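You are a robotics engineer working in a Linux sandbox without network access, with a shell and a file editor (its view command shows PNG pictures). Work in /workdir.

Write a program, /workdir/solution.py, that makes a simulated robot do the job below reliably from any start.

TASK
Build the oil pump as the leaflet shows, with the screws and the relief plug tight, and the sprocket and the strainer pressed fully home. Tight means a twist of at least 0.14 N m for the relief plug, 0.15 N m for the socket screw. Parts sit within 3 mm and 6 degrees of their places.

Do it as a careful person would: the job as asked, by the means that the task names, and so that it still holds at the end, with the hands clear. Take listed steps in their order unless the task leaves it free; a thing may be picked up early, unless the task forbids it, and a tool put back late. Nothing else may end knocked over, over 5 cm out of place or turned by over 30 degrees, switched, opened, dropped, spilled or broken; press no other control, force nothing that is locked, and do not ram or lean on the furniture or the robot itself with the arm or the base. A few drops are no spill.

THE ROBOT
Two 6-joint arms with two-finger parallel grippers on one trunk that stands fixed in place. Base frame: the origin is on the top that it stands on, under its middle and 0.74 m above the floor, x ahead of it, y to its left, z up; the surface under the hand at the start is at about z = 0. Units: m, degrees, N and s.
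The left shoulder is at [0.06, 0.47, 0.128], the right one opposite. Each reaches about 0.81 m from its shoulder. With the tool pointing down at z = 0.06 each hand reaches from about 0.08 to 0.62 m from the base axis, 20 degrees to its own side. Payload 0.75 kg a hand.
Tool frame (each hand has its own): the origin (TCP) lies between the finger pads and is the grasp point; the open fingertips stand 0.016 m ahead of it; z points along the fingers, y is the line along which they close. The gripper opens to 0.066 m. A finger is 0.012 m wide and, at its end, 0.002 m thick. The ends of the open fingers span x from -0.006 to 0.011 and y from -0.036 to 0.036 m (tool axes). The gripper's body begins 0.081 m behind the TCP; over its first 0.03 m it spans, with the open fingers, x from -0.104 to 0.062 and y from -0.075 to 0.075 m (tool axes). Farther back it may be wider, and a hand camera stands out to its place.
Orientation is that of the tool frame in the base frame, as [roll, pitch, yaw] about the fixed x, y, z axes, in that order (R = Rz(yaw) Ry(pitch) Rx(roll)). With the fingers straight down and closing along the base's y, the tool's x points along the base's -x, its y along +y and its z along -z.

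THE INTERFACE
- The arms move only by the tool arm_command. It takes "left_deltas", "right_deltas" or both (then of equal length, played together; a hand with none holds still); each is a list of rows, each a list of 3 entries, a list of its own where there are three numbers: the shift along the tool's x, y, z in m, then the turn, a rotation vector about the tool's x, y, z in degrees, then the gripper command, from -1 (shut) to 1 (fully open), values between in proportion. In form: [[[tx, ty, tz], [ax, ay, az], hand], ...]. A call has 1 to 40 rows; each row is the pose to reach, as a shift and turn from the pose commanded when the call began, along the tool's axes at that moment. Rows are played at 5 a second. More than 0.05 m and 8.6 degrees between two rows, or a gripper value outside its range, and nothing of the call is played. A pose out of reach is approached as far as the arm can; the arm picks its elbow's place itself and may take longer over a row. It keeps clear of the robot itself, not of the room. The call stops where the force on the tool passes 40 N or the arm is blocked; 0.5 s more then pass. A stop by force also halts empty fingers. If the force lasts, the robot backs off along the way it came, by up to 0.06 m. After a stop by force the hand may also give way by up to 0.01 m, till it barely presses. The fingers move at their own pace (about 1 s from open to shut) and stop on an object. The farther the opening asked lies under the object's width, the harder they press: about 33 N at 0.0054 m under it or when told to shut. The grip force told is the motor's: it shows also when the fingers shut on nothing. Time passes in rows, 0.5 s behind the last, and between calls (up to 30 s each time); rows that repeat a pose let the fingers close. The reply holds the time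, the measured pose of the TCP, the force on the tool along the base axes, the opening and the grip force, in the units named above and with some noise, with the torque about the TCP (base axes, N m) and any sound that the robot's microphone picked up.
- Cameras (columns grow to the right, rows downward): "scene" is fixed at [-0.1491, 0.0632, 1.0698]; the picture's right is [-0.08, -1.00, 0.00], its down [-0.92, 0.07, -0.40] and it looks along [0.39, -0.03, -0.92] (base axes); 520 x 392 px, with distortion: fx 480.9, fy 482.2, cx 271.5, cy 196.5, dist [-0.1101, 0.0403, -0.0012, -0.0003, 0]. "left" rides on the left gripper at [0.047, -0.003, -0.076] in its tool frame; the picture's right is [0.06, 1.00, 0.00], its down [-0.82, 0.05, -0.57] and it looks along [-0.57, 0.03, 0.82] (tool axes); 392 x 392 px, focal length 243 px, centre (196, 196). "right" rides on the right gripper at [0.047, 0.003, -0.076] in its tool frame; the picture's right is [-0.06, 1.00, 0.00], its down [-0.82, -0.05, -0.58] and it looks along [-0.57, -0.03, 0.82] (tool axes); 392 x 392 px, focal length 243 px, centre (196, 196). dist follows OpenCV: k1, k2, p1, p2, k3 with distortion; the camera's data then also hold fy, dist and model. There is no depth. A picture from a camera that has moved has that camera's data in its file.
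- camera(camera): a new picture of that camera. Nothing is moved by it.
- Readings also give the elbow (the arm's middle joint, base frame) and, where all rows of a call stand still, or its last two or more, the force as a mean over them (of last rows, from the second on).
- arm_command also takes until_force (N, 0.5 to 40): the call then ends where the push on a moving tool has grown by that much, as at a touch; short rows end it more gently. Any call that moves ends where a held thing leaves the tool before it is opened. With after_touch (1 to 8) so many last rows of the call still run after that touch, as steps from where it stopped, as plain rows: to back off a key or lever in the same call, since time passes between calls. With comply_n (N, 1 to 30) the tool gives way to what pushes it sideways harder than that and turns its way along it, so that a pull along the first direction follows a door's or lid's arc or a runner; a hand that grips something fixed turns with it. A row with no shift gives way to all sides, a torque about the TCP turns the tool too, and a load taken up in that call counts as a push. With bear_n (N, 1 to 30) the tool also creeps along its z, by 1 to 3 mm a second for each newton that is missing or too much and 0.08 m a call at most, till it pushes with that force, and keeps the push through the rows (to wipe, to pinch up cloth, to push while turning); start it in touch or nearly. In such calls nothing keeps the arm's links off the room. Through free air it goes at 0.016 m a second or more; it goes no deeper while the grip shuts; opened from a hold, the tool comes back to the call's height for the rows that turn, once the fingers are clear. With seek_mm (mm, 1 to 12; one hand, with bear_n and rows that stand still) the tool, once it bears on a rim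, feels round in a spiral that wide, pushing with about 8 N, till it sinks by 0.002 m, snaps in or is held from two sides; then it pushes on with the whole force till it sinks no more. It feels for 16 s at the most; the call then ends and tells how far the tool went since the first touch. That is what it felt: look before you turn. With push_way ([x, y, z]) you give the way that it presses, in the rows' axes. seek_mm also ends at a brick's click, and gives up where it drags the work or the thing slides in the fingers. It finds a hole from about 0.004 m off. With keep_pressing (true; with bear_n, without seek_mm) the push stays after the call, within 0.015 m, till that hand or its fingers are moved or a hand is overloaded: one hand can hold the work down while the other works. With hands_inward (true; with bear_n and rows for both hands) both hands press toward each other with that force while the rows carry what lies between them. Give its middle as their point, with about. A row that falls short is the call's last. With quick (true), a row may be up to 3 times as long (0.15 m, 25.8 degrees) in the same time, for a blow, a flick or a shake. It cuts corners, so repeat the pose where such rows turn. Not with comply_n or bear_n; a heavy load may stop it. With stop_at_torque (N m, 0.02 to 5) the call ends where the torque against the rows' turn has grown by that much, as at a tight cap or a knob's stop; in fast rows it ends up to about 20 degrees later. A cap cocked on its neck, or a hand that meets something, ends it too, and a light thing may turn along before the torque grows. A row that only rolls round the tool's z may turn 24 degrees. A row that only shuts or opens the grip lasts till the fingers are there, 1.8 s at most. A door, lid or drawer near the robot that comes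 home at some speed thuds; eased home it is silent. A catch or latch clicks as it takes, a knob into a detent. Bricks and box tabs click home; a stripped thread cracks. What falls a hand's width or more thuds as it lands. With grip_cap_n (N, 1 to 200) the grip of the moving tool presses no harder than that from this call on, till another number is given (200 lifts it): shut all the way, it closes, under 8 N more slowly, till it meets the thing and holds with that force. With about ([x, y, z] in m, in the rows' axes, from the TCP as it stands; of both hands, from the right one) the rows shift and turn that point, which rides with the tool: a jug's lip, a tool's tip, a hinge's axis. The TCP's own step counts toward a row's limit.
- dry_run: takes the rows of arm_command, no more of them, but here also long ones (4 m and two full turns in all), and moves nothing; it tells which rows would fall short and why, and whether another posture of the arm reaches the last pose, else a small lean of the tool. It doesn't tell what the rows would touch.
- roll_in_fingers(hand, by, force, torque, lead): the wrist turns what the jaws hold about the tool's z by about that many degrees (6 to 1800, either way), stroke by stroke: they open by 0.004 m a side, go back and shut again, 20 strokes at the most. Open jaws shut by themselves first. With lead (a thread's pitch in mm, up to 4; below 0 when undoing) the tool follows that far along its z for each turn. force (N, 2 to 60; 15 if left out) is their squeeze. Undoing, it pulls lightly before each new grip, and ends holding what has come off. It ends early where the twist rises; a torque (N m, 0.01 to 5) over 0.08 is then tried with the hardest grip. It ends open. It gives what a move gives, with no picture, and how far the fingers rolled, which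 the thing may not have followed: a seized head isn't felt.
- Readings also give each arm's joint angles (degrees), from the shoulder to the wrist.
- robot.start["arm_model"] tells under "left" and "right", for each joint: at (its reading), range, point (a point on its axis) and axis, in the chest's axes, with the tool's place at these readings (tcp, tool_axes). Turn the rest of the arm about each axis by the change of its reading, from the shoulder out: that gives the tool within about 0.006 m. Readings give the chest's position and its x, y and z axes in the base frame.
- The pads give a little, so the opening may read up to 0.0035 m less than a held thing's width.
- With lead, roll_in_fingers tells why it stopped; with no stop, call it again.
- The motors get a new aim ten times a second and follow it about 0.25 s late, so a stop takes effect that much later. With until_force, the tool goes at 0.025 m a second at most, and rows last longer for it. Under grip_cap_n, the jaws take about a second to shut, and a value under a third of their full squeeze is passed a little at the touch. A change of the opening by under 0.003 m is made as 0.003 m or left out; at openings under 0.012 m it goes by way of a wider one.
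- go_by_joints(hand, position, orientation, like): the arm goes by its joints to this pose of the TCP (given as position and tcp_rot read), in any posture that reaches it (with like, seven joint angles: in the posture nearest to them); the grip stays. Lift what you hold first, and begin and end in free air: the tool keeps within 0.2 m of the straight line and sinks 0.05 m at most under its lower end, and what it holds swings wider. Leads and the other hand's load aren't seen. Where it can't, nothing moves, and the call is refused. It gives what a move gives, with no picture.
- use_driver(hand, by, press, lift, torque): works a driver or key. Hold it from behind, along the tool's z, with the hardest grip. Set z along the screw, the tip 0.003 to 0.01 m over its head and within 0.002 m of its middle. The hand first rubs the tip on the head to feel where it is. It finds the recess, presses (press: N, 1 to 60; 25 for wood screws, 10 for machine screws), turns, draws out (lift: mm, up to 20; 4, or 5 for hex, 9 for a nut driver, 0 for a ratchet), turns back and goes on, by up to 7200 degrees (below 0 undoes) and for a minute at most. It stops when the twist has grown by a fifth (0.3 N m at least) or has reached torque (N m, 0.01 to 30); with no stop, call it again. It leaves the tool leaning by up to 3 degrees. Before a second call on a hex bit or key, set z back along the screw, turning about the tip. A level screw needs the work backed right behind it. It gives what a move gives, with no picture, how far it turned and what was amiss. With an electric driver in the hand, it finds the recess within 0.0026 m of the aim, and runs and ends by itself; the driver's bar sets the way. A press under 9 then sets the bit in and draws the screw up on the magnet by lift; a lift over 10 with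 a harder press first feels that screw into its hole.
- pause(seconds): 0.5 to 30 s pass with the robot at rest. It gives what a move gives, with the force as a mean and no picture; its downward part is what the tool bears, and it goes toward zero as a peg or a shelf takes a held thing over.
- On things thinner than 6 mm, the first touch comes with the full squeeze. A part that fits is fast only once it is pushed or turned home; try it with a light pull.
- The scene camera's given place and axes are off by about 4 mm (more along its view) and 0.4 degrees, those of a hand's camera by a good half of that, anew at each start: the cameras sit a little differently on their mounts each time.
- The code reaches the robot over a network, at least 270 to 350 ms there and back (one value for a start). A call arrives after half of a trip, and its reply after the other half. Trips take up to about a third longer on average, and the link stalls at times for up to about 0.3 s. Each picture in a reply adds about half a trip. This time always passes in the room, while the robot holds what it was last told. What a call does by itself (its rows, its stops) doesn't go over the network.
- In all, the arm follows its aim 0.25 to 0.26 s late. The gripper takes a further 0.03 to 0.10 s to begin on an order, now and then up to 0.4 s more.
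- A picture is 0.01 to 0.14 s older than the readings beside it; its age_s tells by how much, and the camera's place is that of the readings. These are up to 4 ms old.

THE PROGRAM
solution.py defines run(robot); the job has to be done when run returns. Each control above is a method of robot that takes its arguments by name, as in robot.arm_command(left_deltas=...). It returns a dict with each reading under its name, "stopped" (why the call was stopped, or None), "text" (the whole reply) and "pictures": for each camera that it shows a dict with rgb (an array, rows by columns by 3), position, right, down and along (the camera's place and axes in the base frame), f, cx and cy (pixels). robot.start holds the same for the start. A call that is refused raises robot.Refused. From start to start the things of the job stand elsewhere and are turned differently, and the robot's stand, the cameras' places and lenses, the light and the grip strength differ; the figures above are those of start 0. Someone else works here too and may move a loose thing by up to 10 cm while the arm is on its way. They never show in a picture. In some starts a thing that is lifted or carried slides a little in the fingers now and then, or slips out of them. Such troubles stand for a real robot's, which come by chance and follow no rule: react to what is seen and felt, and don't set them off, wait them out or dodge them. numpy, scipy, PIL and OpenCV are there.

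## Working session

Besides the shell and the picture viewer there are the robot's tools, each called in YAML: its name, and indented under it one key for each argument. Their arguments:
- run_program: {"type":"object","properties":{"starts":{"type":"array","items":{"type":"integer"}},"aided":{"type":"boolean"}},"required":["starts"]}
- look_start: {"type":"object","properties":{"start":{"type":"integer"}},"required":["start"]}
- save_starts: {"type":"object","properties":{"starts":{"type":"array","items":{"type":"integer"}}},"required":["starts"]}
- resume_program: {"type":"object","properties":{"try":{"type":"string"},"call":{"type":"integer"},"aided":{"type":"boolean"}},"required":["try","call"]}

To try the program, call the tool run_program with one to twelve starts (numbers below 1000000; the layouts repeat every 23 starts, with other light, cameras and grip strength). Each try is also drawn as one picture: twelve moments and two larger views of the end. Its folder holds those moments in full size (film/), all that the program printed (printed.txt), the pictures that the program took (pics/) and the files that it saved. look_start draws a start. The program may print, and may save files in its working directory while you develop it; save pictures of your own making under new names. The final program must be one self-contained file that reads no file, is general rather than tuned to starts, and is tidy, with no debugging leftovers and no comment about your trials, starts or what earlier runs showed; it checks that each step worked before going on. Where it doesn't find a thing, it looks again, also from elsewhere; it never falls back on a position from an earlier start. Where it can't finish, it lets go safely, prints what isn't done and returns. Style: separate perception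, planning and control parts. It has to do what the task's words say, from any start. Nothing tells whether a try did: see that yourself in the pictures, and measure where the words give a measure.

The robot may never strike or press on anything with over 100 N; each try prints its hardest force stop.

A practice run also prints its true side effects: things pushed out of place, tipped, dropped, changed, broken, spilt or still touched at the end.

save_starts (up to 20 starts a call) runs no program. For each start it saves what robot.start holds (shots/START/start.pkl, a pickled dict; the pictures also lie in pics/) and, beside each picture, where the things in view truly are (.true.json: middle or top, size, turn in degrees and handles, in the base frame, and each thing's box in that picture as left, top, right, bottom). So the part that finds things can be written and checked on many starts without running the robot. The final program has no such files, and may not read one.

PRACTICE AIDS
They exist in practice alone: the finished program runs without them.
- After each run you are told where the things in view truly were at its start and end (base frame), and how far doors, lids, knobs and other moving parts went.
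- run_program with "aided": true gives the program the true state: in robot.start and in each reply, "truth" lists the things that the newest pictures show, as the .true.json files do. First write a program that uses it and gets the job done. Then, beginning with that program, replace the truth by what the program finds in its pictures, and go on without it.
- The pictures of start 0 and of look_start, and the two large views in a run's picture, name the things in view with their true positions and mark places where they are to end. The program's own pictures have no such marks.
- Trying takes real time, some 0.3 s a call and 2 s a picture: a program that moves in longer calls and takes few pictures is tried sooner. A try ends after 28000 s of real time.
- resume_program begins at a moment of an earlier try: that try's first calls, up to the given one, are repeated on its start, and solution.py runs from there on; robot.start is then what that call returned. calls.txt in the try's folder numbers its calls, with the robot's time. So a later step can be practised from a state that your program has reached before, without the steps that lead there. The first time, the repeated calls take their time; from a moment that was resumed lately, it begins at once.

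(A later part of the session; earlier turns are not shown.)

run_program:
  starts: [142,143,145,146,147,148,149,150,151,152,153,154]
  aided: true

```text
start 142: the program ran to its end; ended at 2215 s after 1036 calls; force stops 0; side effects: none; picture: runs/066_start142/film.png
truly, at the start (base frame, m): idler pin middle [0.3, 0.295, 0.023], turned -90.0 degrees; idler gear middle [0.304, 0.412, 0.012], turned -89.0 degrees; relief piston middle [0.275, -0.104, 0.015], turned -90.0 degrees; relief spring middle [0.275, -0.14, 0.015], turned -90.0 degrees; pump cover middle [0.417, 0.444, 0.014], turned -73.0 degrees; relief plug middle [0.225, -0.178, 0.019], turned -90.0 degrees; chain sprocket middle [0.297, -0.305, 0.009], turned -80.0 degrees; oil strainer middle [0.21, 0.35, 0.044], turned -90.0 degrees; socket screw middle [0.207, -0.14, 0.018], turned -90.0 degrees; socket screw middle [0.207, -0.104, 0.018], turned -90.0 degrees; socket screw middle [0.241, -0.14, 0.018], turned -90.0 degrees; socket screw middle [0.241, -0.104, 0.018], turned -90.0 degrees; hex key middle [0.307, -0.178, 0.07], turned -90.0 degrees; leaflet middle [0.472, 0.058, 0.133], turned -80.0 degrees
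truly, at the end (base frame, m): drive gear middle [0.255, 0.111, 0.06], turned -119.0 degrees; pump cover middle [0.255, 0.095, 0.066], turned -90.0 degrees; relief plug middle [0.255, 0.017, 0.068], turned -147.0 degrees; chain sprocket middle [0.255, 0.111, 0.098], turned -140.0 degrees; oil strainer middle [0.255, 0.173, 0.078], turned -120.0 degrees; socket screw middle [0.226, 0.14, 0.056], turned -70.0 degrees; socket screw middle [0.284, 0.05, 0.056], turned -97.0 degrees; socket screw middle [0.226, 0.05, 0.056], turned -162.0 degrees; hex key middle [0.307, -0.178, 0.07], turned -90.0 degrees; leaflet middle [0.472, 0.058, 0.133], turned -80.0 degrees
The relief plug is tightened with 0.27 N m.
The screw 1 is tightened with 0.36 N m.
The screw 2 is tightened with 0.26 N m.
The screw 3 is tightened with 0.25 N m.
The screw 4 is tightened with 0.26 N m.
The oil pump is built.

start 143: the program ran to its end; ended at 1937 s after 970 calls; force stops 0; side effects: none; picture: runs/066_start143/film.png
truly, at the start (base frame, m): idler pin middle [0.25, 0.245, 0.023], turned -90.0 degrees; drive gear middle [0.25, 0.299, 0.05], turned -90.0 degrees; idler gear middle [0.06, 0.337, 0.012], turned -66.0 degrees; relief piston middle [0.225, -0.154, 0.015], turned -90.0 degrees; relief spring middle [0.225, -0.19, 0.015], turned -90.0 degrees; pump cover middle [0.333, 0.437, 0.014], turned -97.0 degrees; shaft seal middle [0.008, -0.17, 0.005], turned -128.0 degrees; relief plug middle [0.175, -0.228, 0.019], turned -90.0 degrees; chain sprocket middle [0.251, -0.352, 0.009], turned -124.0 degrees; oil strainer middle [0.16, 0.3, 0.044], turned -90.0 degrees; socket screw middle [0.157, -0.19, 0.018], turned -90.0 degrees; socket screw middle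 [0.157, -0.154, 0.018], turned -90.0 degrees; socket screw middle [0.191, -0.19, 0.018], turned -90.0 degrees; socket screw middle [0.191, -0.154, 0.018], turned -90.0 degrees; hex key middle [0.257, -0.228, 0.07], turned -90.0 degrees; leaflet middle [0.437, 0.118, 0.133], turned -82.0 degrees
truly, at the end (base frame, m): drive gear middle [0.205, 0.061, 0.06], turned -121.0 degrees; pump cover middle [0.205, 0.045, 0.066], turned -90.0 degrees; relief plug middle [0.205, -0.033, 0.068], turned 180.0 degrees; chain sprocket middle [0.205, 0.061, 0.098], turned -135.0 degrees; oil strainer middle [0.205, 0.123, 0.078], turned -91.0 degrees; socket screw middle [0.176, 0.09, 0.056], turned 12.0 degrees; socket screw middle [0.234, 0.0, 0.056], turned -39.0 degrees; hex key middle [0.257, -0.228, 0.07], turned -90.0 degrees; leaflet middle [0.437, 0.118, 0.133], turned -82.0 degrees
The relief plug is tightened with 0.28 N m.
The screw 1 is tightened with 0.25 N m.
The screw 2 is tightened with 0.26 N m.
The screw 3 is tightened with 0.26 N m.
The screw 4 is tightened with 0.30 N m.
The oil pump is built.

start 145: the program ran to its end; ended at 2987 s after 1324 calls; force stops 0; side effects: none; picture: runs/066_start145/film.png
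truly, at the start (base frame, m): drive gear middle [0.3, 0.349, 0.05], turned -90.0 degrees; idler gear middle [0.08, 0.327, 0.012], turned -55.0 degrees; relief piston middle [0.275, -0.104, 0.015], turned -90.0 degrees; relief spring middle [0.275, -0.14, 0.015], turned -90.0 degrees; pump cover middle [0.302, 0.455, 0.014], turned -98.0 degrees; shaft seal middle [0.097, -0.188, 0.005], turned -55.0 degrees; relief plug middle [0.225, -0.178, 0.019], turned -90.0 degrees; chain sprocket middle [0.167, -0.314, 0.009], turned -101.0 degrees; socket screw middle [0.207, -0.14, 0.018], turned -90.0 degrees; socket screw middle [0.207, -0.104, 0.018], turned -90.0 degrees; socket screw middle [0.241, -0.14, 0.018], turned -90.0 degrees; socket screw middle [0.241, -0.104, 0.018], turned -90.0 degrees; hex key middle [0.307, -0.178, 0.07], turned -90.0 degrees; leaflet middle [0.527, 0.108, 0.133], turned -82.0 degrees
truly, at the end (base frame, m): pump cover middle [0.255, 0.095, 0.066], turned -90.0 degrees; relief plug middle [0.255, 0.017, 0.068], turned 122.0 degrees; chain sprocket middle [0.255, 0.111, 0.098], turned 51.0 degrees; oil strainer middle [0.173, 0.36, 0.022], turned -180.0 degrees; hex key middle [0.307, -0.178, 0.07], turned -90.0 degrees
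The relief plug is tightened with 0.33 N m.
The screw 1 is tightened with 0.27 N m.
The screw 2 is tightened with 0.28 N m.
The screw 3 is tightened with 0.29 N m.
The screw 4 is tightened with 0.32 N m.
Not done: fit the strainer

start 146: the program ran to its end; ended at 1790 s after 883 calls; force stops 0; side effects: none; picture: runs/066_start146/film.png
truly, at the start (base frame, m): idler pin middle [0.25, 0.245, 0.023], turned -90.0 degrees; drive gear middle [0.25, 0.3, 0.05], turned -90.0 degrees; idler gear middle [0.013, 0.303, 0.012], turned -94.0 degrees; relief piston middle [0.225, -0.154, 0.015], turned -90.0 degrees; relief spring middle [0.225, -0.19, 0.015], turned -90.0 degrees; pump cover middle [0.257, 0.43, 0.014], turned -87.0 degrees; shaft seal middle [0.017, -0.243, 0.005], turned -68.0 degrees; relief plug middle [0.175, -0.228, 0.019], turned -90.0 degrees; chain sprocket middle [0.069, -0.326, 0.009], turned -73.0 degrees; oil strainer middle [0.16, 0.3, 0.044], turned -90.0 degrees; hex key middle [0.257, -0.228, 0.07], turned -90.0 degrees; leaflet middle [0.416, 0.068, 0.133], turned -83.0 degrees
truly, at the end (base frame, m): drive gear middle [0.205, 0.061, 0.06], turned -119.0 degrees; pump cover middle [0.205, 0.045, 0.066], turned -90.0 degrees; relief plug middle [0.205, -0.033, 0.068], turned 136.0 degrees; chain sprocket middle [0.205, 0.061, 0.098], turned 25.0 degrees; oil strainer middle [0.205, 0.123, 0.078], turned -91.0 degrees; socket screw middle [0.176, 0.09, 0.056], turned 58.0 degrees; socket screw middle [0.234, 0.0, 0.056], turned -80.0 degrees; socket screw middle [0.176, 0.0, 0.056], turned 177.0 degrees; hex key middle [0.257, -0.228, 0.07], turned -90.0 degrees; leaflet middle [0.416, 0.068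, 0.133], turned -83.0 degrees
The relief plug is tightened with 0.40 N m.
The screw 1 is tightened with 0.27 N m.
The screw 2 is tightened with 0.26 N m.
The screw 3 is tightened with 0.26 N m.
The screw 4 is tightened with 0.26 N m.
The oil pump is built.

start 147: the program ran to its end; ended at 1894 s after 947 calls; force stops 0; side effects: none; picture: runs/066_start147/film.png
truly, at the start (base frame, m): idler pin middle [0.3, 0.295, 0.023], turned -90.0 degrees; drive gear middle [0.3, 0.349, 0.05], turned -90.0 degrees; idler gear middle [0.195, 0.49, 0.012], turned -65.0 degrees; relief piston middle [0.275, -0.104, 0.015], turned -90.0 degrees; relief spring middle [0.275, -0.14, 0.015], turned -90.0 degrees; pump cover middle [0.373, 0.47, 0.014], turned -86.0 degrees; shaft seal middle [0.229, -0.233, 0.005], turned -94.0 degrees; relief plug middle [0.225, -0.178, 0.019], turned -90.0 degrees; chain sprocket middle [0.292, -0.307, 0.009], turned -117.0 degrees; oil strainer middle [0.21, 0.35, 0.044], turned -90.0 degrees; socket screw middle [0.207, -0.14, 0.018], turned -90.0 degrees; socket screw middle [0.207, -0.104, 0.018], turned -90.0 degrees; socket screw middle [0.241, -0.14, 0.018], turned -90.0 degrees; socket screw middle [0.241, -0.104, 0.018], turned -90.0 degrees; hex key middle [0.307, -0.178, 0.07], turned -90.0 degrees; leaflet middle [0.469, 0.099, 0.133], turned -83.0 degrees
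truly, at the end (base frame, m): drive gear middle [0.255, 0.11, 0.06], turned -120.0 degrees; pump cover middle [0.255, 0.094, 0.066], turned -90.0 degrees; relief plug middle [0.255, 0.017, 0.068], turned -90.0 degrees; chain sprocket middle [0.255, 0.111, 0.098], turned -165.0 degrees; oil strainer middle [0.255, 0.173, 0.078], turned -105.0 degrees; socket screw middle [0.226, 0.14, 0.056], turned -31.0 degrees; socket screw middle [0.284, 0.05, 0.056], turned -33.0 degrees; socket screw middle [0.226, 0.05, 0.056], turned 172.0 degrees; hex key middle [0.307, -0.178, 0.07], turned -90.0 degrees; leaflet middle [0.469, 0.099, 0.133], turned -83.0 degrees
The relief plug is tightened with 0.43 N m.
The screw 1 is tightened with 0.25 N m.
The screw 2 is tightened with 0.27 N m.
The screw 3 is tightened with 0.28 N m.
The screw 4 is tightened with 0.27 N m.
The oil pump is built.

start 148: the program ran to its end; ended at 2252 s after 1142 calls; force stops 0; side effects: none; picture: runs/066_start148/film.png
truly, at the start (base frame, m): idler gear middle [0.25, 0.49, 0.012], turned -119.0 degrees; relief piston middle [0.275, -0.104, 0.015], turned -90.0 degrees; relief spring middle [0.275, -0.14, 0.015], turned -90.0 degrees; pump cover middle [0.359, 0.479, 0.014], turned -105.0 degrees; shaft seal middle [0.049, -0.214, 0.005], turned -100.0 degrees; relief plug middle [0.225, -0.178, 0.019], turned -90.0 degrees; chain sprocket middle [0.368, -0.254, 0.009], turned -99.0 degrees; oil strainer middle [0.21, 0.35, 0.044], turned -90.0 degrees; socket screw middle [0.207, -0.14, 0.018], turned -90.0 degrees; socket screw middle [0.207, -0.104, 0.018], turned -90.0 degrees; socket screw middle [0.241, -0.14, 0.018], turned -90.0 degrees; socket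 screw middle [0.241, -0.104, 0.018], turned -90.0 degrees; hex key middle [0.307, -0.178, 0.07], turned -90.0 degrees; leaflet middle [0.526, 0.022, 0.133], turned -91.0 degrees
truly, at the end (base frame, m): drive gear middle [0.255, 0.11, 0.06], turned -122.0 degrees; pump cover middle [0.255, 0.095, 0.066], turned -90.0 degrees; relief plug middle [0.255, 0.017, 0.068], turned -163.0 degrees; chain sprocket middle [0.255, 0.111, 0.098], turned 140.0 degrees; oil strainer middle [0.255, 0.173, 0.078], turned -105.0 degrees; socket screw middle [0.226, 0.14, 0.056], turned -19.0 degrees; socket screw middle [0.284, 0.14, 0.056], turned 24.0 degrees; socket screw middle [0.284, 0.05, 0.056], turned 28.0 degrees; socket screw middle [0.226, 0.05, 0.056], turned -142.0 degrees; hex key middle [0.307, -0.178, 0.07], turned -90.0 degrees
The relief plug is tightened with 0.30 N m.
The screw 1 is tightened with 0.25 N m.
The screw 2 is tightened with 0.26 N m.
The screw 3 is tightened with 0.26 N m.
The screw 4 is tightened with 0.26 N m.
The oil pump is built.

start 149: the program ran to its end; ended at 2376 s after 1262 calls; force stops 1, the hardest at 40 N; side effects: none; picture: runs/066_start149/film.png
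truly, at the start (base frame, m): idler pin middle [0.25, 0.245, 0.023], turned -90.0 degrees; drive gear middle [0.25, 0.3, 0.05], turned -90.0 degrees; relief piston middle [0.225, -0.154, 0.015], turned -90.0 degrees; relief spring middle [0.225, -0.19, 0.015], turned -90.0 degrees; pump cover middle [0.367, 0.374, 0.014], turned -126.0 degrees; shaft seal middle [0.103, -0.206, 0.005], turned -120.0 degrees; relief plug middle [0.175, -0.228, 0.019], turned -90.0 degrees; chain sprocket middle [0.246, -0.343, 0.009], turned -104.0 degrees; oil strainer middle [0.16, 0.3, 0.044], turned -90.0 degrees; socket screw middle [0.157, -0.19, 0.018], turned -90.0 degrees; socket screw middle [0.157, -0.154, 0.018], turned -90.0 degrees; socket screw middle [0.191, -0.19, 0.018], turned -90.0 degrees; socket screw middle [0.191, -0.154, 0.018], turned -90.0 degrees; hex key middle [0.257, -0.228, 0.07], turned -90.0 degrees
truly, at the end (base frame, m): drive gear middle [0.205, 0.061, 0.06], turned -120.0 degrees; pump cover middle [0.205, 0.045, 0.066], turned -90.0 degrees; relief plug middle [0.205, -0.033, 0.068], turned 178.0 degrees; chain sprocket middle [0.205, 0.061, 0.098], turned 110.0 degrees; oil strainer middle [0.205, 0.123, 0.078], turned -91.0 degrees; socket screw middle [0.176, 0.09, 0.056], turned 64.0 degrees; socket screw middle [0.234, 0.0, 0.056], turned -81.0 degrees; socket screw middle [0.176, 0.0, 0.056], turned -124.0 degrees; hex key middle [0.257, -0.228, 0.07], turned -90.0 degrees
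The relief plug is tightened with 0.36 N m.
The screw 1 is tightened with 0.26 N m.
The screw 2 is tightened with 0.25 N m.
The screw 3 is tightened with 0.32 N m.
The screw 4 is tightened with 0.27 N m.
The oil pump is built.

start 150: the program ran to its end; ended at 2158 s after 1092 calls; force stops 0; side effects: none; picture: runs/066_start150/film.png
truly, at the start (base frame, m): idler pin middle [0.3, 0.295, 0.023], turned -90.0 degrees; relief piston middle [0.275, -0.104, 0.015], turned -90.0 degrees; relief spring middle [0.275, -0.14, 0.015], turned -90.0 degrees; pump cover middle [0.404, 0.431, 0.014], turned -122.0 degrees; shaft seal middle [0.111, -0.249, 0.005], turned -117.0 degrees; relief plug middle [0.225, -0.178, 0.019], turned -90.0 degrees; chain sprocket middle [0.249, -0.29, 0.009], turned -113.0 degrees; oil strainer middle [0.21, 0.35, 0.044], turned -90.0 degrees; socket screw middle [0.207, -0.14, 0.018], turned -90.0 degrees; socket screw middle [0.207, -0.104, 0.018], turned -90.0 degrees; socket screw middle [0.241, -0.14, 0.018], turned -90.0 degrees; socket screw middle [0.241, -0.104, 0.018], turned -90.0 degrees; hex key middle [0.307, -0.178, 0.07], turned -90.0 degrees; leaflet middle [0.528, 0.099, 0.133], turned -104.0 degrees
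truly, at the end (base frame, m): pump cover middle [0.255, 0.095, 0.066], turned -90.0 degrees; dowel middle [0.224, 0.111, 0.053], turned -1.0 degrees; relief plug middle [0.255, 0.017, 0.068], turned -164.0 degrees; chain sprocket middle [0.255, 0.111, 0.098], turned 135.0 degrees; oil strainer middle [0.255, 0.173, 0.078], turned -105.0 degrees; socket screw middle [0.226, 0.14, 0.056], turned 9.0 degrees; socket screw middle [0.284, 0.14, 0.056], turned 43.0 degrees; socket screw middle [0.284, 0.05, 0.056], turned 98.0 degrees; socket screw middle [0.226, 0.05, 0.056], turned -125.0 degrees; hex key middle [0.307, -0.178, 0.07], turned -90.0 degrees; leaflet middle [0.528, 0.099, 0.133], turned -104.0 degrees
The relief plug is tightened with 0.41 N m.
The screw 1 is tightened with 0.26 N m.
The screw 2 is tightened with 0.27 N m.
The screw 3 is tightened with 0.29 N m.
The screw 4 is tightened with 0.28 N m.
The oil pump is built.

start 151: the program ran to its end; ended at 1890 s after 965 calls; force stops 0; side effects: none; picture: runs/066_start151/film.png
truly, at the start (base frame, m): idler pin middle [0.3, 0.295, 0.023], turned -90.0 degrees; drive gear middle [0.3, 0.349, 0.05], turned -90.0 degrees; idler gear middle [0.062, 0.328, 0.012], turned -116.0 degrees; relief piston middle [0.275, -0.104, 0.015], turned -90.0 degrees; relief spring middle [0.275, -0.14, 0.015], turned -90.0 degrees; pump cover middle [0.274, 0.481, 0.014], turned -95.0 degrees; shaft seal middle [0.117, -0.217, 0.005], turned -101.0 degrees; relief plug middle [0.225, -0.178, 0.019], turned -90.0 degrees; chain sprocket middle [0.372, -0.307, 0.009], turned -85.0 degrees; oil strainer middle [0.21, 0.35, 0.044], turned -90.0 degrees; socket screw middle [0.207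, -0.14, 0.018], turned -90.0 degrees; socket screw middle [0.241, -0.14, 0.018], turned -90.0 degrees; socket screw middle [0.241, -0.104, 0.018], turned -90.0 degrees; hex key middle [0.307, -0.178, 0.07], turned -90.0 degrees; leaflet middle [0.534, 0.052, 0.133], turned -81.0 degrees
truly, at the end (base frame, m): drive gear middle [0.255, 0.111, 0.06], turned -118.0 degrees; pump cover middle [0.256, 0.095, 0.066], turned -90.0 degrees; relief plug middle [0.255, 0.017, 0.068], turned -84.0 degrees; chain sprocket middle [0.255, 0.111, 0.098], turned 115.0 degrees; oil strainer middle [0.255, 0.173, 0.078], turned -120.0 degrees; socket screw middle [0.226, 0.14, 0.056], turned -4.0 degrees; socket screw middle [0.284, 0.05, 0.056], turned 85.0 degrees; hex key middle [0.307, -0.178, 0.07], turned -90.0 degrees
The relief plug is tightened with 0.28 N m.
The screw 1 is tightened with 0.26 N m.
The screw 2 is tightened with 0.31 N m.
The screw 3 is tightened with 0.29 N m.
The screw 4 is tightened with 0.29 N m.
The oil pump is built.

start 152: the program ran to its end; ended at 2121 s after 1043 calls; force stops 0; side effects: none; picture: runs/066_start152/film.png
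truly, at the start (base frame, m): idler pin middle [0.3, 0.295, 0.023], turned -90.0 degrees; drive gear middle [0.3, 0.349, 0.05], turned -90.0 degrees; idler gear middle [0.204, 0.437, 0.012], turned -129.0 degrees; relief piston middle [0.275, -0.104, 0.015], turned -90.0 degrees; relief spring middle [0.275, -0.14, 0.015], turned -90.0 degrees; pump cover middle [0.335, 0.472, 0.014], turned -87.0 degrees; shaft seal middle [0.224, -0.269, 0.005], turned -125.0 degrees; dowel middle [0.247, 0.29, 0.016], turned -90.0 degrees; dowel middle [0.207, 0.29, 0.016], turned -90.0 degrees; relief plug middle [0.225, -0.178, 0.019], turned -90.0 degrees; chain sprocket middle [0.32, -0.284, 0.009], turned -73.0 degrees; oil strainer middle [0.21, 0.35, 0.044], turned -90.0 degrees; socket screw middle [0.241, -0.14, 0.018], turned -90.0 degrees; socket screw middle [0.241, -0.104, 0.018], turned -90.0 degrees; hex key middle [0.307, -0.178, 0.07], turned -90.0 degrees; leaflet middle [0.522, 0.026, 0.133], turned -86.0 degrees
truly, at the end (base frame, m): drive gear middle [0.255, 0.111, 0.06], turned -122.0 degrees; pump cover middle [0.255, 0.095, 0.066], turned -90.0 degrees; relief plug middle [0.255, 0.017, 0.068], turned -149.0 degrees; chain sprocket middle [0.255, 0.111, 0.098], turned 180.0 degrees; oil strainer middle [0.255, 0.173, 0.078], turned -120.0 degrees; socket screw middle [0.226, 0.14, 0.056], turned -8.0 degrees; socket screw middle [0.284, 0.05, 0.056], turned 78.0 degrees; hex key middle [0.307, -0.178, 0.07], turned -90.0 degrees
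The relief plug is tightened with 0.41 N m.
The screw 1 is tightened with 0.27 N m.
The screw 2 is tightened with 0.25 N m.
The screw 3 is tightened with 0.30 N m.
The screw 4 is tightened with 0.24 N m.
The oil pump is built.

start 153: the program ran to its end; ended at 2073 s after 1086 calls; force stops 0; side effects: none; picture: runs/066_start153/film.png
truly, at the start (base frame, m): idler pin middle [0.25, 0.245, 0.023], turned -90.0 degrees; drive gear middle [0.25, 0.299, 0.05], turned -90.0 degrees; idler gear middle [0.051, 0.302, 0.012], turned -69.0 degrees; relief piston middle [0.225, -0.154, 0.015], turned -90.0 degrees; relief spring middle [0.225, -0.19, 0.015], turned -90.0 degrees; pump cover middle [0.283, 0.41, 0.014], turned -88.0 degrees; shaft seal middle [0.106, -0.321, 0.005], turned -76.0 degrees; relief plug middle [0.175, -0.228, 0.019], turned -90.0 degrees; chain sprocket middle [0.21, -0.361, 0.009], turned -95.0 degrees; oil strainer middle [0.16, 0.3, 0.044], turned -90.0 degrees; socket screw middle [0.157, -0.19, 0.018], turned -90.0 degrees; socket screw middle [0.157, -0.154, 0.018], turned -90.0 degrees; socket screw middle [0.191, -0.19, 0.018], turned -90.0 degrees; socket screw middle [0.191, -0.154, 0.018], turned -90.0 degrees; hex key middle [0.257, -0.228, 0.07], turned -90.0 degrees; leaflet middle [0.405, 0.043, 0.133], turned -92.0 degrees
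truly, at the end (base frame, m): drive gear middle [0.205, 0.061, 0.06], turned -120.0 degrees; pump cover middle [0.205, 0.045, 0.066], turned -90.0 degrees; relief plug middle [0.205, -0.033, 0.068], turned 143.0 degrees; chain sprocket middle [0.205, 0.061, 0.098], turned 50.0 degrees; oil strainer middle [0.205, 0.123, 0.078], turned -90.0 degrees; socket screw middle [0.176, 0.09, 0.056], turned 111.0 degrees; socket screw middle [0.234, 0.0, 0.056], turned -36.0 degrees; socket screw middle [0.176, 0.0, 0.056], turned -148.0 degrees; hex key middle [0.257, -0.228, 0.07], turned -90.0 degrees; leaflet middle [0.405, 0.043, 0.133], turned -92.0 degrees
The relief plug is tightened with 0.28 N m.
The screw 1 is tightened with 0.22 N m.
The screw 2 is tightened with 0.25 N m.
The screw 3 is tightened with 0.29 N m.
The screw 4 is tightened with 0.28 N m.
The oil pump is built.

start 154: the program ran to its end; ended at 2097 s after 1044 calls; force stops 0; side effects: none; picture: runs/066_start154/film.png
truly, at the start (base frame, m): idler pin middle [0.3, 0.295, 0.023], turned -90.0 degrees; relief piston middle [0.275, -0.104, 0.015], turned -90.0 degrees; relief spring middle [0.275, -0.14, 0.015], turned -90.0 degrees; pump cover middle [0.319, 0.474, 0.014], turned -64.0 degrees; shaft seal middle [0.145, -0.242, 0.005], turned -64.0 degrees; relief plug middle [0.225, -0.178, 0.019], turned -90.0 degrees; chain sprocket middle [0.251, -0.312, 0.009], turned -91.0 degrees; oil strainer middle [0.21, 0.35, 0.044], turned -90.0 degrees; socket screw middle [0.207, -0.14, 0.018], turned -90.0 degrees; socket screw middle [0.207, -0.104, 0.018], turned -90.0 degrees; socket screw middle [0.241, -0.14, 0.018], turned -90.0 degrees; socket screw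 middle [0.241, -0.104, 0.018], turned -90.0 degrees; hex key middle [0.307, -0.178, 0.07], turned -90.0 degrees; leaflet middle [0.499, 0.071, 0.133], turned -79.0 degrees
truly, at the end (base frame, m): drive gear middle [0.255, 0.11, 0.06], turned -119.0 degrees; pump cover middle [0.255, 0.095, 0.066], turned -90.0 degrees; relief plug middle [0.255, 0.017, 0.068], turned 62.0 degrees; chain sprocket middle [0.255, 0.111, 0.098], turned -155.0 degrees; oil strainer middle [0.255, 0.173, 0.078], turned -105.0 degrees; socket screw middle [0.226, 0.14, 0.056], turned -7.0 degrees; socket screw middle [0.284, 0.05, 0.056], turned -57.0 degrees; hex key middle [0.307, -0.178, 0.07], turned -90.0 degrees; leaflet middle [0.499, 0.071, 0.133], turned -79.0 degrees
The relief plug is tightened with 0.28 N m.
The screw 1 is tightened with 0.25 N m.
The screw 2 is tightened with 0.26 N m.
The screw 3 is tightened with 0.31 N m.
The screw 4 is tightened with 0.28 N m.
The oil pump is built.
```

```bash
cd /workdir; python dev/ok.py 066; grep -c TROUBLE runs/066_*/log.txt; grep -h -E "TROUBLE|HUNT" runs/066_start145/log.txt | cut -c1-230 | head -50; tail -3 tmp/h_066.txt
```

```text
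066_start142  | heard ['snap', 'snap']
066_start143  | heard ['snap', 'snap']
066_start145 oil strainer:unseen; dowel:[0. 0. 0.] t3 | heard ['snap']
066_start146  | heard ['snap', 'snap']
066_start147 dowel:[ 0. -1.  0.] t3 | heard ['snap', 'snap']
066_start148  | heard ['snap', 'snap']
066_start149  | heard ['snap', 'snap']
066_start150  | heard ['snap', 'snap']
066_start151  | heard ['snap', 'snap']
066_start152 dowel:[ 0. -1.  0.] t3 | heard ['snap', 'snap']
066_start153  | heard ['snap', 'snap']
066_start154  | heard ['snap', 'snap']
runs/066_start142/log.txt:3
runs/066_start143/log.txt:0
runs/066_start145/log.txt:23
runs/066_start146/log.txt:0
runs/066_start147/log.txt:0
runs/066_start148/log.txt:2
runs/066_start149/log.txt:3
runs/066_start150/log.txt:1
runs/066_start151/log.txt:0
runs/066_start152/log.txt:0
runs/066_start153/log.txt:1
runs/066_start154/log.txt:0
 288    538 TROUBLE the right arm was stopped: stopped in row 11 (right hand): the held thing left the tool; the commanded pose is now the measured one ['fit', 'insert', 'travel', 'follow', 'play']
 300    579   HUNT relief plug rough 0 score 1.16 filled 0.83 at [ 225.01 -132.01   28.41] tilt 68.39 true-believed [ 0.31  1.87 -0.33] yaw 39.0 (87.9) tilt 70 z [0.01, 0.047]
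 300    579 TROUBLE the relief plug can't be taken ['fit', 'fetch', 'plan']
 310    637   HUNT relief plug rough 0 score 1.02 filled 0.76 at [ 224.99 -127.22   27.09] tilt 47.01 true-believed [ 0.27 -2.93  1.  ] yaw 39.0 (-44.1) tilt 70 z [0.01, 0.047]
 335    727   HUNT relief plug rough 0 score 1.33 filled 0.95 at [138.41 201.41  11.9 ] tilt 89.97 true-believed [ 0.05 -0.54  0.01] yaw -32.0 (58.9) tilt 90 z [-0.006, 0.03]
 362    822   HUNT relief plug rough 0 score 1.34 filled 0.96 at [136.78 187.81  12.27] tilt 89.9 true-believed [ 0.84  0.04 -0.35] yaw -61.0 (29.5) tilt 90 z [-0.006, 0.03]
 373    862 TROUBLE the left arm was stopped: stopped in row 6 (left hand): the held thing left the tool; the commanded pose is now the measured one ['fit', 'fetch', 'pick', 'close_on', 'rise', 'move', 'follow', 'play']
 384    899   HUNT relief plug rough 0 score 1.39 filled 0.96 at [157.68 210.43  10.08] tilt 179.99 true-believed [ 0.68 -0.34 -0.16] yaw -94.0 (-166.2) tilt 180 z [0.0, 0.02]
 413    996   HUNT relief plug rough 0 score 1.33 filled 0.94 at [ 60.86 231.95  11.6 ] tilt 89.93 true-believed [1.25 0.02 0.27] yaw 89.0 (-1.2) tilt 90 z [-0.006, 0.03]
 440   1082   HUNT relief plug rough 0 score 1.44 filled 0.97 at [135.1  188.64   9.43] tilt 0.09 true-believed [0.52 0.19 0.49] yaw 149.0 (-0.0) tilt 0 z [0.0, 0.02]
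1087   2378 TROUBLE the left arm was stopped: stopped in row 7 (left hand): the held thing left the tool; the commanded pose is now the measured one ['fit', 'fetch', 'pick', 'close_on', 'rise', 'move', 'follow', 'play']
1099   2413   HUNT strainer rough 0 score 0.42 filled 0.25 at [215.81 370.74  54.65] tilt 0.08 true-believed [-0.31 -2.95 -8.76] yaw -93.0 (-0.7) tilt 26 z [-0.003, 0.096]
1105   2431   HUNT strainer rough 0 score 0.09 filled 0.0 at [221.6  374.32  32.11] tilt 76.05 true-believed [-48.14 -10.47 -10.23] yaw -180.0 (-168.0) tilt 85 z [-0.016, 0.06]
1115   2468   HUNT strainer rough 0 score 0.51 filled 0.43 at [175.84 364.62  29.72] tilt 77.15 true-believed [-2.27 -1.3  -7.85] yaw -180.0 (93.6) tilt 85 z [-0.016, 0.06]
1123   2491   HUNT strainer rough 0 score 0.25 filled 0.18 at [140.61 399.18  17.31] tilt 76.01 true-believed [ 32.56 -36.28   4.53] yaw -180.0 (-177.1) tilt 85 z [-0.016, 0.06]
1130   2514   HUNT strainer rough 0 score 0.53 filled 0.39 at [175.56 367.49  21.03] tilt 76.06 true-believed [-2.02 -4.17  0.84] yaw -180.0 (90.4) tilt 85 z [-0.016, 0.06]
1134   2531 TROUBLE the left arm was stopped: a pose is out of its reach ['hunt', 'go_to_see', 'travel', 'follow', 'play']
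1146   2566   HUNT strainer rough 0 score 0.23 filled -0.14 at [177.62 354.33  21.15] tilt 75.98 true-believed [-3.93  9.01  0.73] yaw -180.0 (91.1) tilt 85 z [-0.016, 0.06]
1153   2593   HUNT strainer rough 0 score 0.25 filled -0.11 at [191.22 335.39  54.99] tilt 0.05 true-believed [-17.32  28.11 -33.1 ] yaw -180.0 (-0.7) tilt 85 z [-0.016, 0.06]
1162   2620   HUNT strainer rough 0 score 0.43 filled 0.34 at [164.5  425.08  17.48] tilt 75.99 true-believed [  8.38 -61.9    4.36] yaw -180.0 (-76.9) tilt 85 z [-0.016, 0.06]
1168   2646 TROUBLE the left arm was stopped: a pose is out of its reach ['hunt', 'go_to_see', 'travel', 'follow', 'play']
1178   2676   HUNT strainer rough 0 score 0.27 filled 0.03 at [280.46 111.37 135.34] tilt 0.05 true-believed [-104.01  253.18 -113.33] yaw -180.0 (-0.7) tilt 85 z [-0.016, 0.06]
1184   2701   HUNT strainer rough 0 score 0.38 filled -1.0 at [453.58  73.78  39.52] tilt 0.09 true-believed [-276.63  292.73  -17.41] yaw -180.0 (-0.6) tilt 85 z [-0.016, 0.06]
1192   2733   HUNT strainer rough 0 score 0.24 filled -0.02 at [193.89 142.28  48.25] tilt 0.03 true-believed [-17.76 221.24 -26.29] yaw -180.0 (-0.7) tilt 85 z [-0.016, 0.06]
1200   2765 TROUBLE the left arm was stopped: a pose is out of its reach ['hunt', 'go_to_see', 'travel', 'follow', 'play']
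1211   2791   HUNT strainer rough 0 score 0.37 filled -1.0 at [454.35  72.    39.96] tilt 0.02 true-believed [-277.38  294.52  -17.85] yaw -180.0 (-0.7) tilt 85 z [-0.016, 0.06]
1219   2819   HUNT strainer rough 0 score 0.25 filled 0.03 at [ 327.53 -180.94   54.66] tilt 0.03 true-believed [-147.66  545.98  -32.5 ] yaw -180.0 (-0.6) tilt 85 z [-0.016, 0.06]
1231   2861   HUNT strainer rough 0 score 0.38 filled -0.06 at [198.08  22.42  48.2 ] tilt 0.04 true-believed [-20.56 341.14 -26.19] yaw -180.0 (-0.7) tilt 85 z [-0.016, 0.06]
1237   2876   HUNT strainer rough 0 score 0.28 filled -0.03 at [236.01 -19.09  47.39] tilt 2.18 true-believed [-58.01 383.08 -25.34] yaw -180.0 (-7.6) tilt 85 z [-0.016, 0.06]
1248   2922 TROUBLE the left arm was stopped: a pose is out of its reach ['hunt', 'go_to_see', 'travel', 'follow', 'play']
1251   2927 TROUBLE the left arm was stopped: a pose is out of its reach ['fit', 'fetch', 'find', 'back_off', 'follow', 'play']
1254   2931 TROUBLE the left arm was stopped: a pose is out of its reach ['back_off', 'follow', 'play']
1257   2935 TROUBLE the left arm was stopped: a pose is out of its reach ['back_off', 'follow', 'play']
1260   2940 TROUBLE the left arm was stopped: a pose is out of its reach ['back_off', 'follow', 'play']
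1263   2944 TROUBLE the left arm was stopped: a pose is out of its reach ['back_off', 'follow', 'play']
1266   2948 TROUBLE the left arm was stopped: a pose is out of its reach ['back_off', 'follow', 'play']
1269   2952 TROUBLE the left arm was stopped: a pose is out of its reach ['back_off', 'follow', 'play']
1272   2957 TROUBLE the left arm was stopped: a pose is out of its reach ['clear_hands', 'back_off', 'follow', 'play']
1275   2961 TROUBLE the left arm was stopped: a pose is out of its reach ['back_off', 'follow', 'play']
1278   2965 TROUBLE the left arm was stopped: a pose is out of its reach ['back_off', 'follow', 'play']
1281   2970 TROUBLE the left arm was stopped: a pose is out of its reach ['back_off', 'follow', 'play']
1284   2974 TROUBLE the left arm was stopped: a pose is out of its reach ['back_off', 'follow', 'play']
1287   2978 TROUBLE the left arm was stopped: a pose is out of its reach ['back_off', 'follow', 'play']
1290   2982 TROUBLE the left arm was stopped: a pose is out of its reach ['back_off', 'follow', 'play']
1293   2987 TROUBLE the left arm was stopped: a pose is out of its reach ['back_off', 'follow', 'play']
057_start75 1 relief spring 0.96 10.4 0 0 0 [ 273. -136.   15.] 3.2
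064_start117 5 screw 4 0.92 3.5 81 81 0 [ 122. -245.    5.] 4.7
064_start130 4 relief spring 0.8 2.5 17 36 19 [ 183. -135.   12.] 1.8
```

```bash
cd /workdir && for s in 142 143 146 147 148 149 150 151 152 153 154; do grep -H -E "TROUBLE|HUNT" runs/066_start$s/log.txt | cut -c14-230; done
```

```text
t142/log.txt:  43     93 TROUBLE the left arm was stopped: stopped in row 6 (left hand): the held thing left the tool; the commanded pose is now the measured one ['fit', 'fetch', 'pick', 'close_on', 'rise', 'move', 'f
t142/log.txt:  54    124   HUNT idler pin rough 0 score 0.91 filled 0.8 at [312.02 282.64  21.09] tilt 90.01 true-believed [-0.48 -0.7   0.12] yaw -153.0 (-64.2) tilt 90 z [0.014, 0.028]
t142/log.txt:  60    145 TROUBLE the fingers have missed the idler pin ['fit', 'fetch', 'pick', 'close_on']
t142/log.txt:  71    174   HUNT idler pin rough 0 score 0.71 filled 0.65 at [269.09 336.28  20.86] tilt 89.99 true-believed [-0.38 -0.2   0.45] yaw -149.0 (-58.6) tilt 90 z [0.013, 0.029]
t142/log.txt:  99    246   HUNT idler pin rough 0 score 0.96 filled 0.83 at [135.74 183.33   6.01] tilt 90.0 true-believed [ 0.49  0.19 -0.03] yaw 90.0 (2.1) tilt 90 z [-0.002, 0.014]
t142/log.txt: 127    324   HUNT idler pin rough 0 score 0.85 filled 0.43 at [134.29 189.66  18.32] tilt 0.04 true-believed [ 0.96 -0.15  0.68] yaw -66.0 (0.2) tilt 0 z [0.0, 0.037]
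t142/log.txt: 189    440 TROUBLE the left arm was stopped: stopped in row 6 (left hand): the held thing left the tool; the commanded pose is now the measured one ['fit', 'fetch', 'pick', 'close_on', 'rise', 'move', 'f
t142/log.txt: 200    473   HUNT idler gear rough 0 score 1.07 filled 0.79 at [308.57 414.82  11.23] tilt 0.07 true-believed [ 0.39 -1.85  1.24] yaw -90.0 (-10.1) tilt 0 z [0.0, 0.024]
t148/log.txt: 119    225 TROUBLE the left arm was stopped: stopped in row 7 (left hand): the held thing left the tool; the commanded pose is now the measured one ['fit', 'fetch', 'pick', 'close_on', 'rise', 'move', 'f
t148/log.txt: 130    256   HUNT idler gear rough 0 score 1.15 filled 0.81 at [221.36 490.73  11.76] tilt 0.01 true-believed [ 0.59 -1.73  0.16] yaw -150.0 (10.4) tilt 0 z [0.0, 0.024]
t148/log.txt: 272    520 TROUBLE the fingers don't get round the relief piston ['fit', 'fetch', 'pick']
t149/log.txt: 208    304 TROUBLE the left arm was stopped: stopped in row 5 (left hand): the force on the tool passed its limit at 40 N (the readings are from after the stop); the commanded pos ['fit', 'fetch', 'pick'
t149/log.txt: 308    387 TROUBLE the left arm was stopped: stopped in row 18 (left hand): the held thing left the tool; the commanded pose is now the measured one ['fit', 'fetch', 'put_down', 'travel', 'follow', 'play
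t149/log.txt: 321    430   HUNT idler gear rough 0 score 1.1 filled 0.81 at [103.68 287.97  11.59] tilt 0.07 true-believed [ 0.45 -1.05  0.52] yaw -34.0 (5.6) tilt 0 z [0.0, 0.024]
t149/log.txt: 940   1683 TROUBLE the fingers don't get hold of the screw 2 ['tighten', 'run', 'take_head']
t150/log.txt: 591   1162 TROUBLE the fingers don't get hold of the screw 1 ['tighten', 'run', 'take_head']
t153/log.txt: 370    700 TROUBLE the left arm was stopped: stopped in row 5 (left hand): the held thing left the tool; the commanded pose is now the measured one ['fit', 'insert', 'travel', 'follow', 'play']
t153/log.txt: 381    739   HUNT cover rough 0 score 1.29 filled 0.26 at [284.93 417.22  13.48] tilt 0.06 true-believed [-0.07 -2.25  0.2 ] yaw -90.0 (-0.2) tilt 0 z [0.0, 0.027]
```

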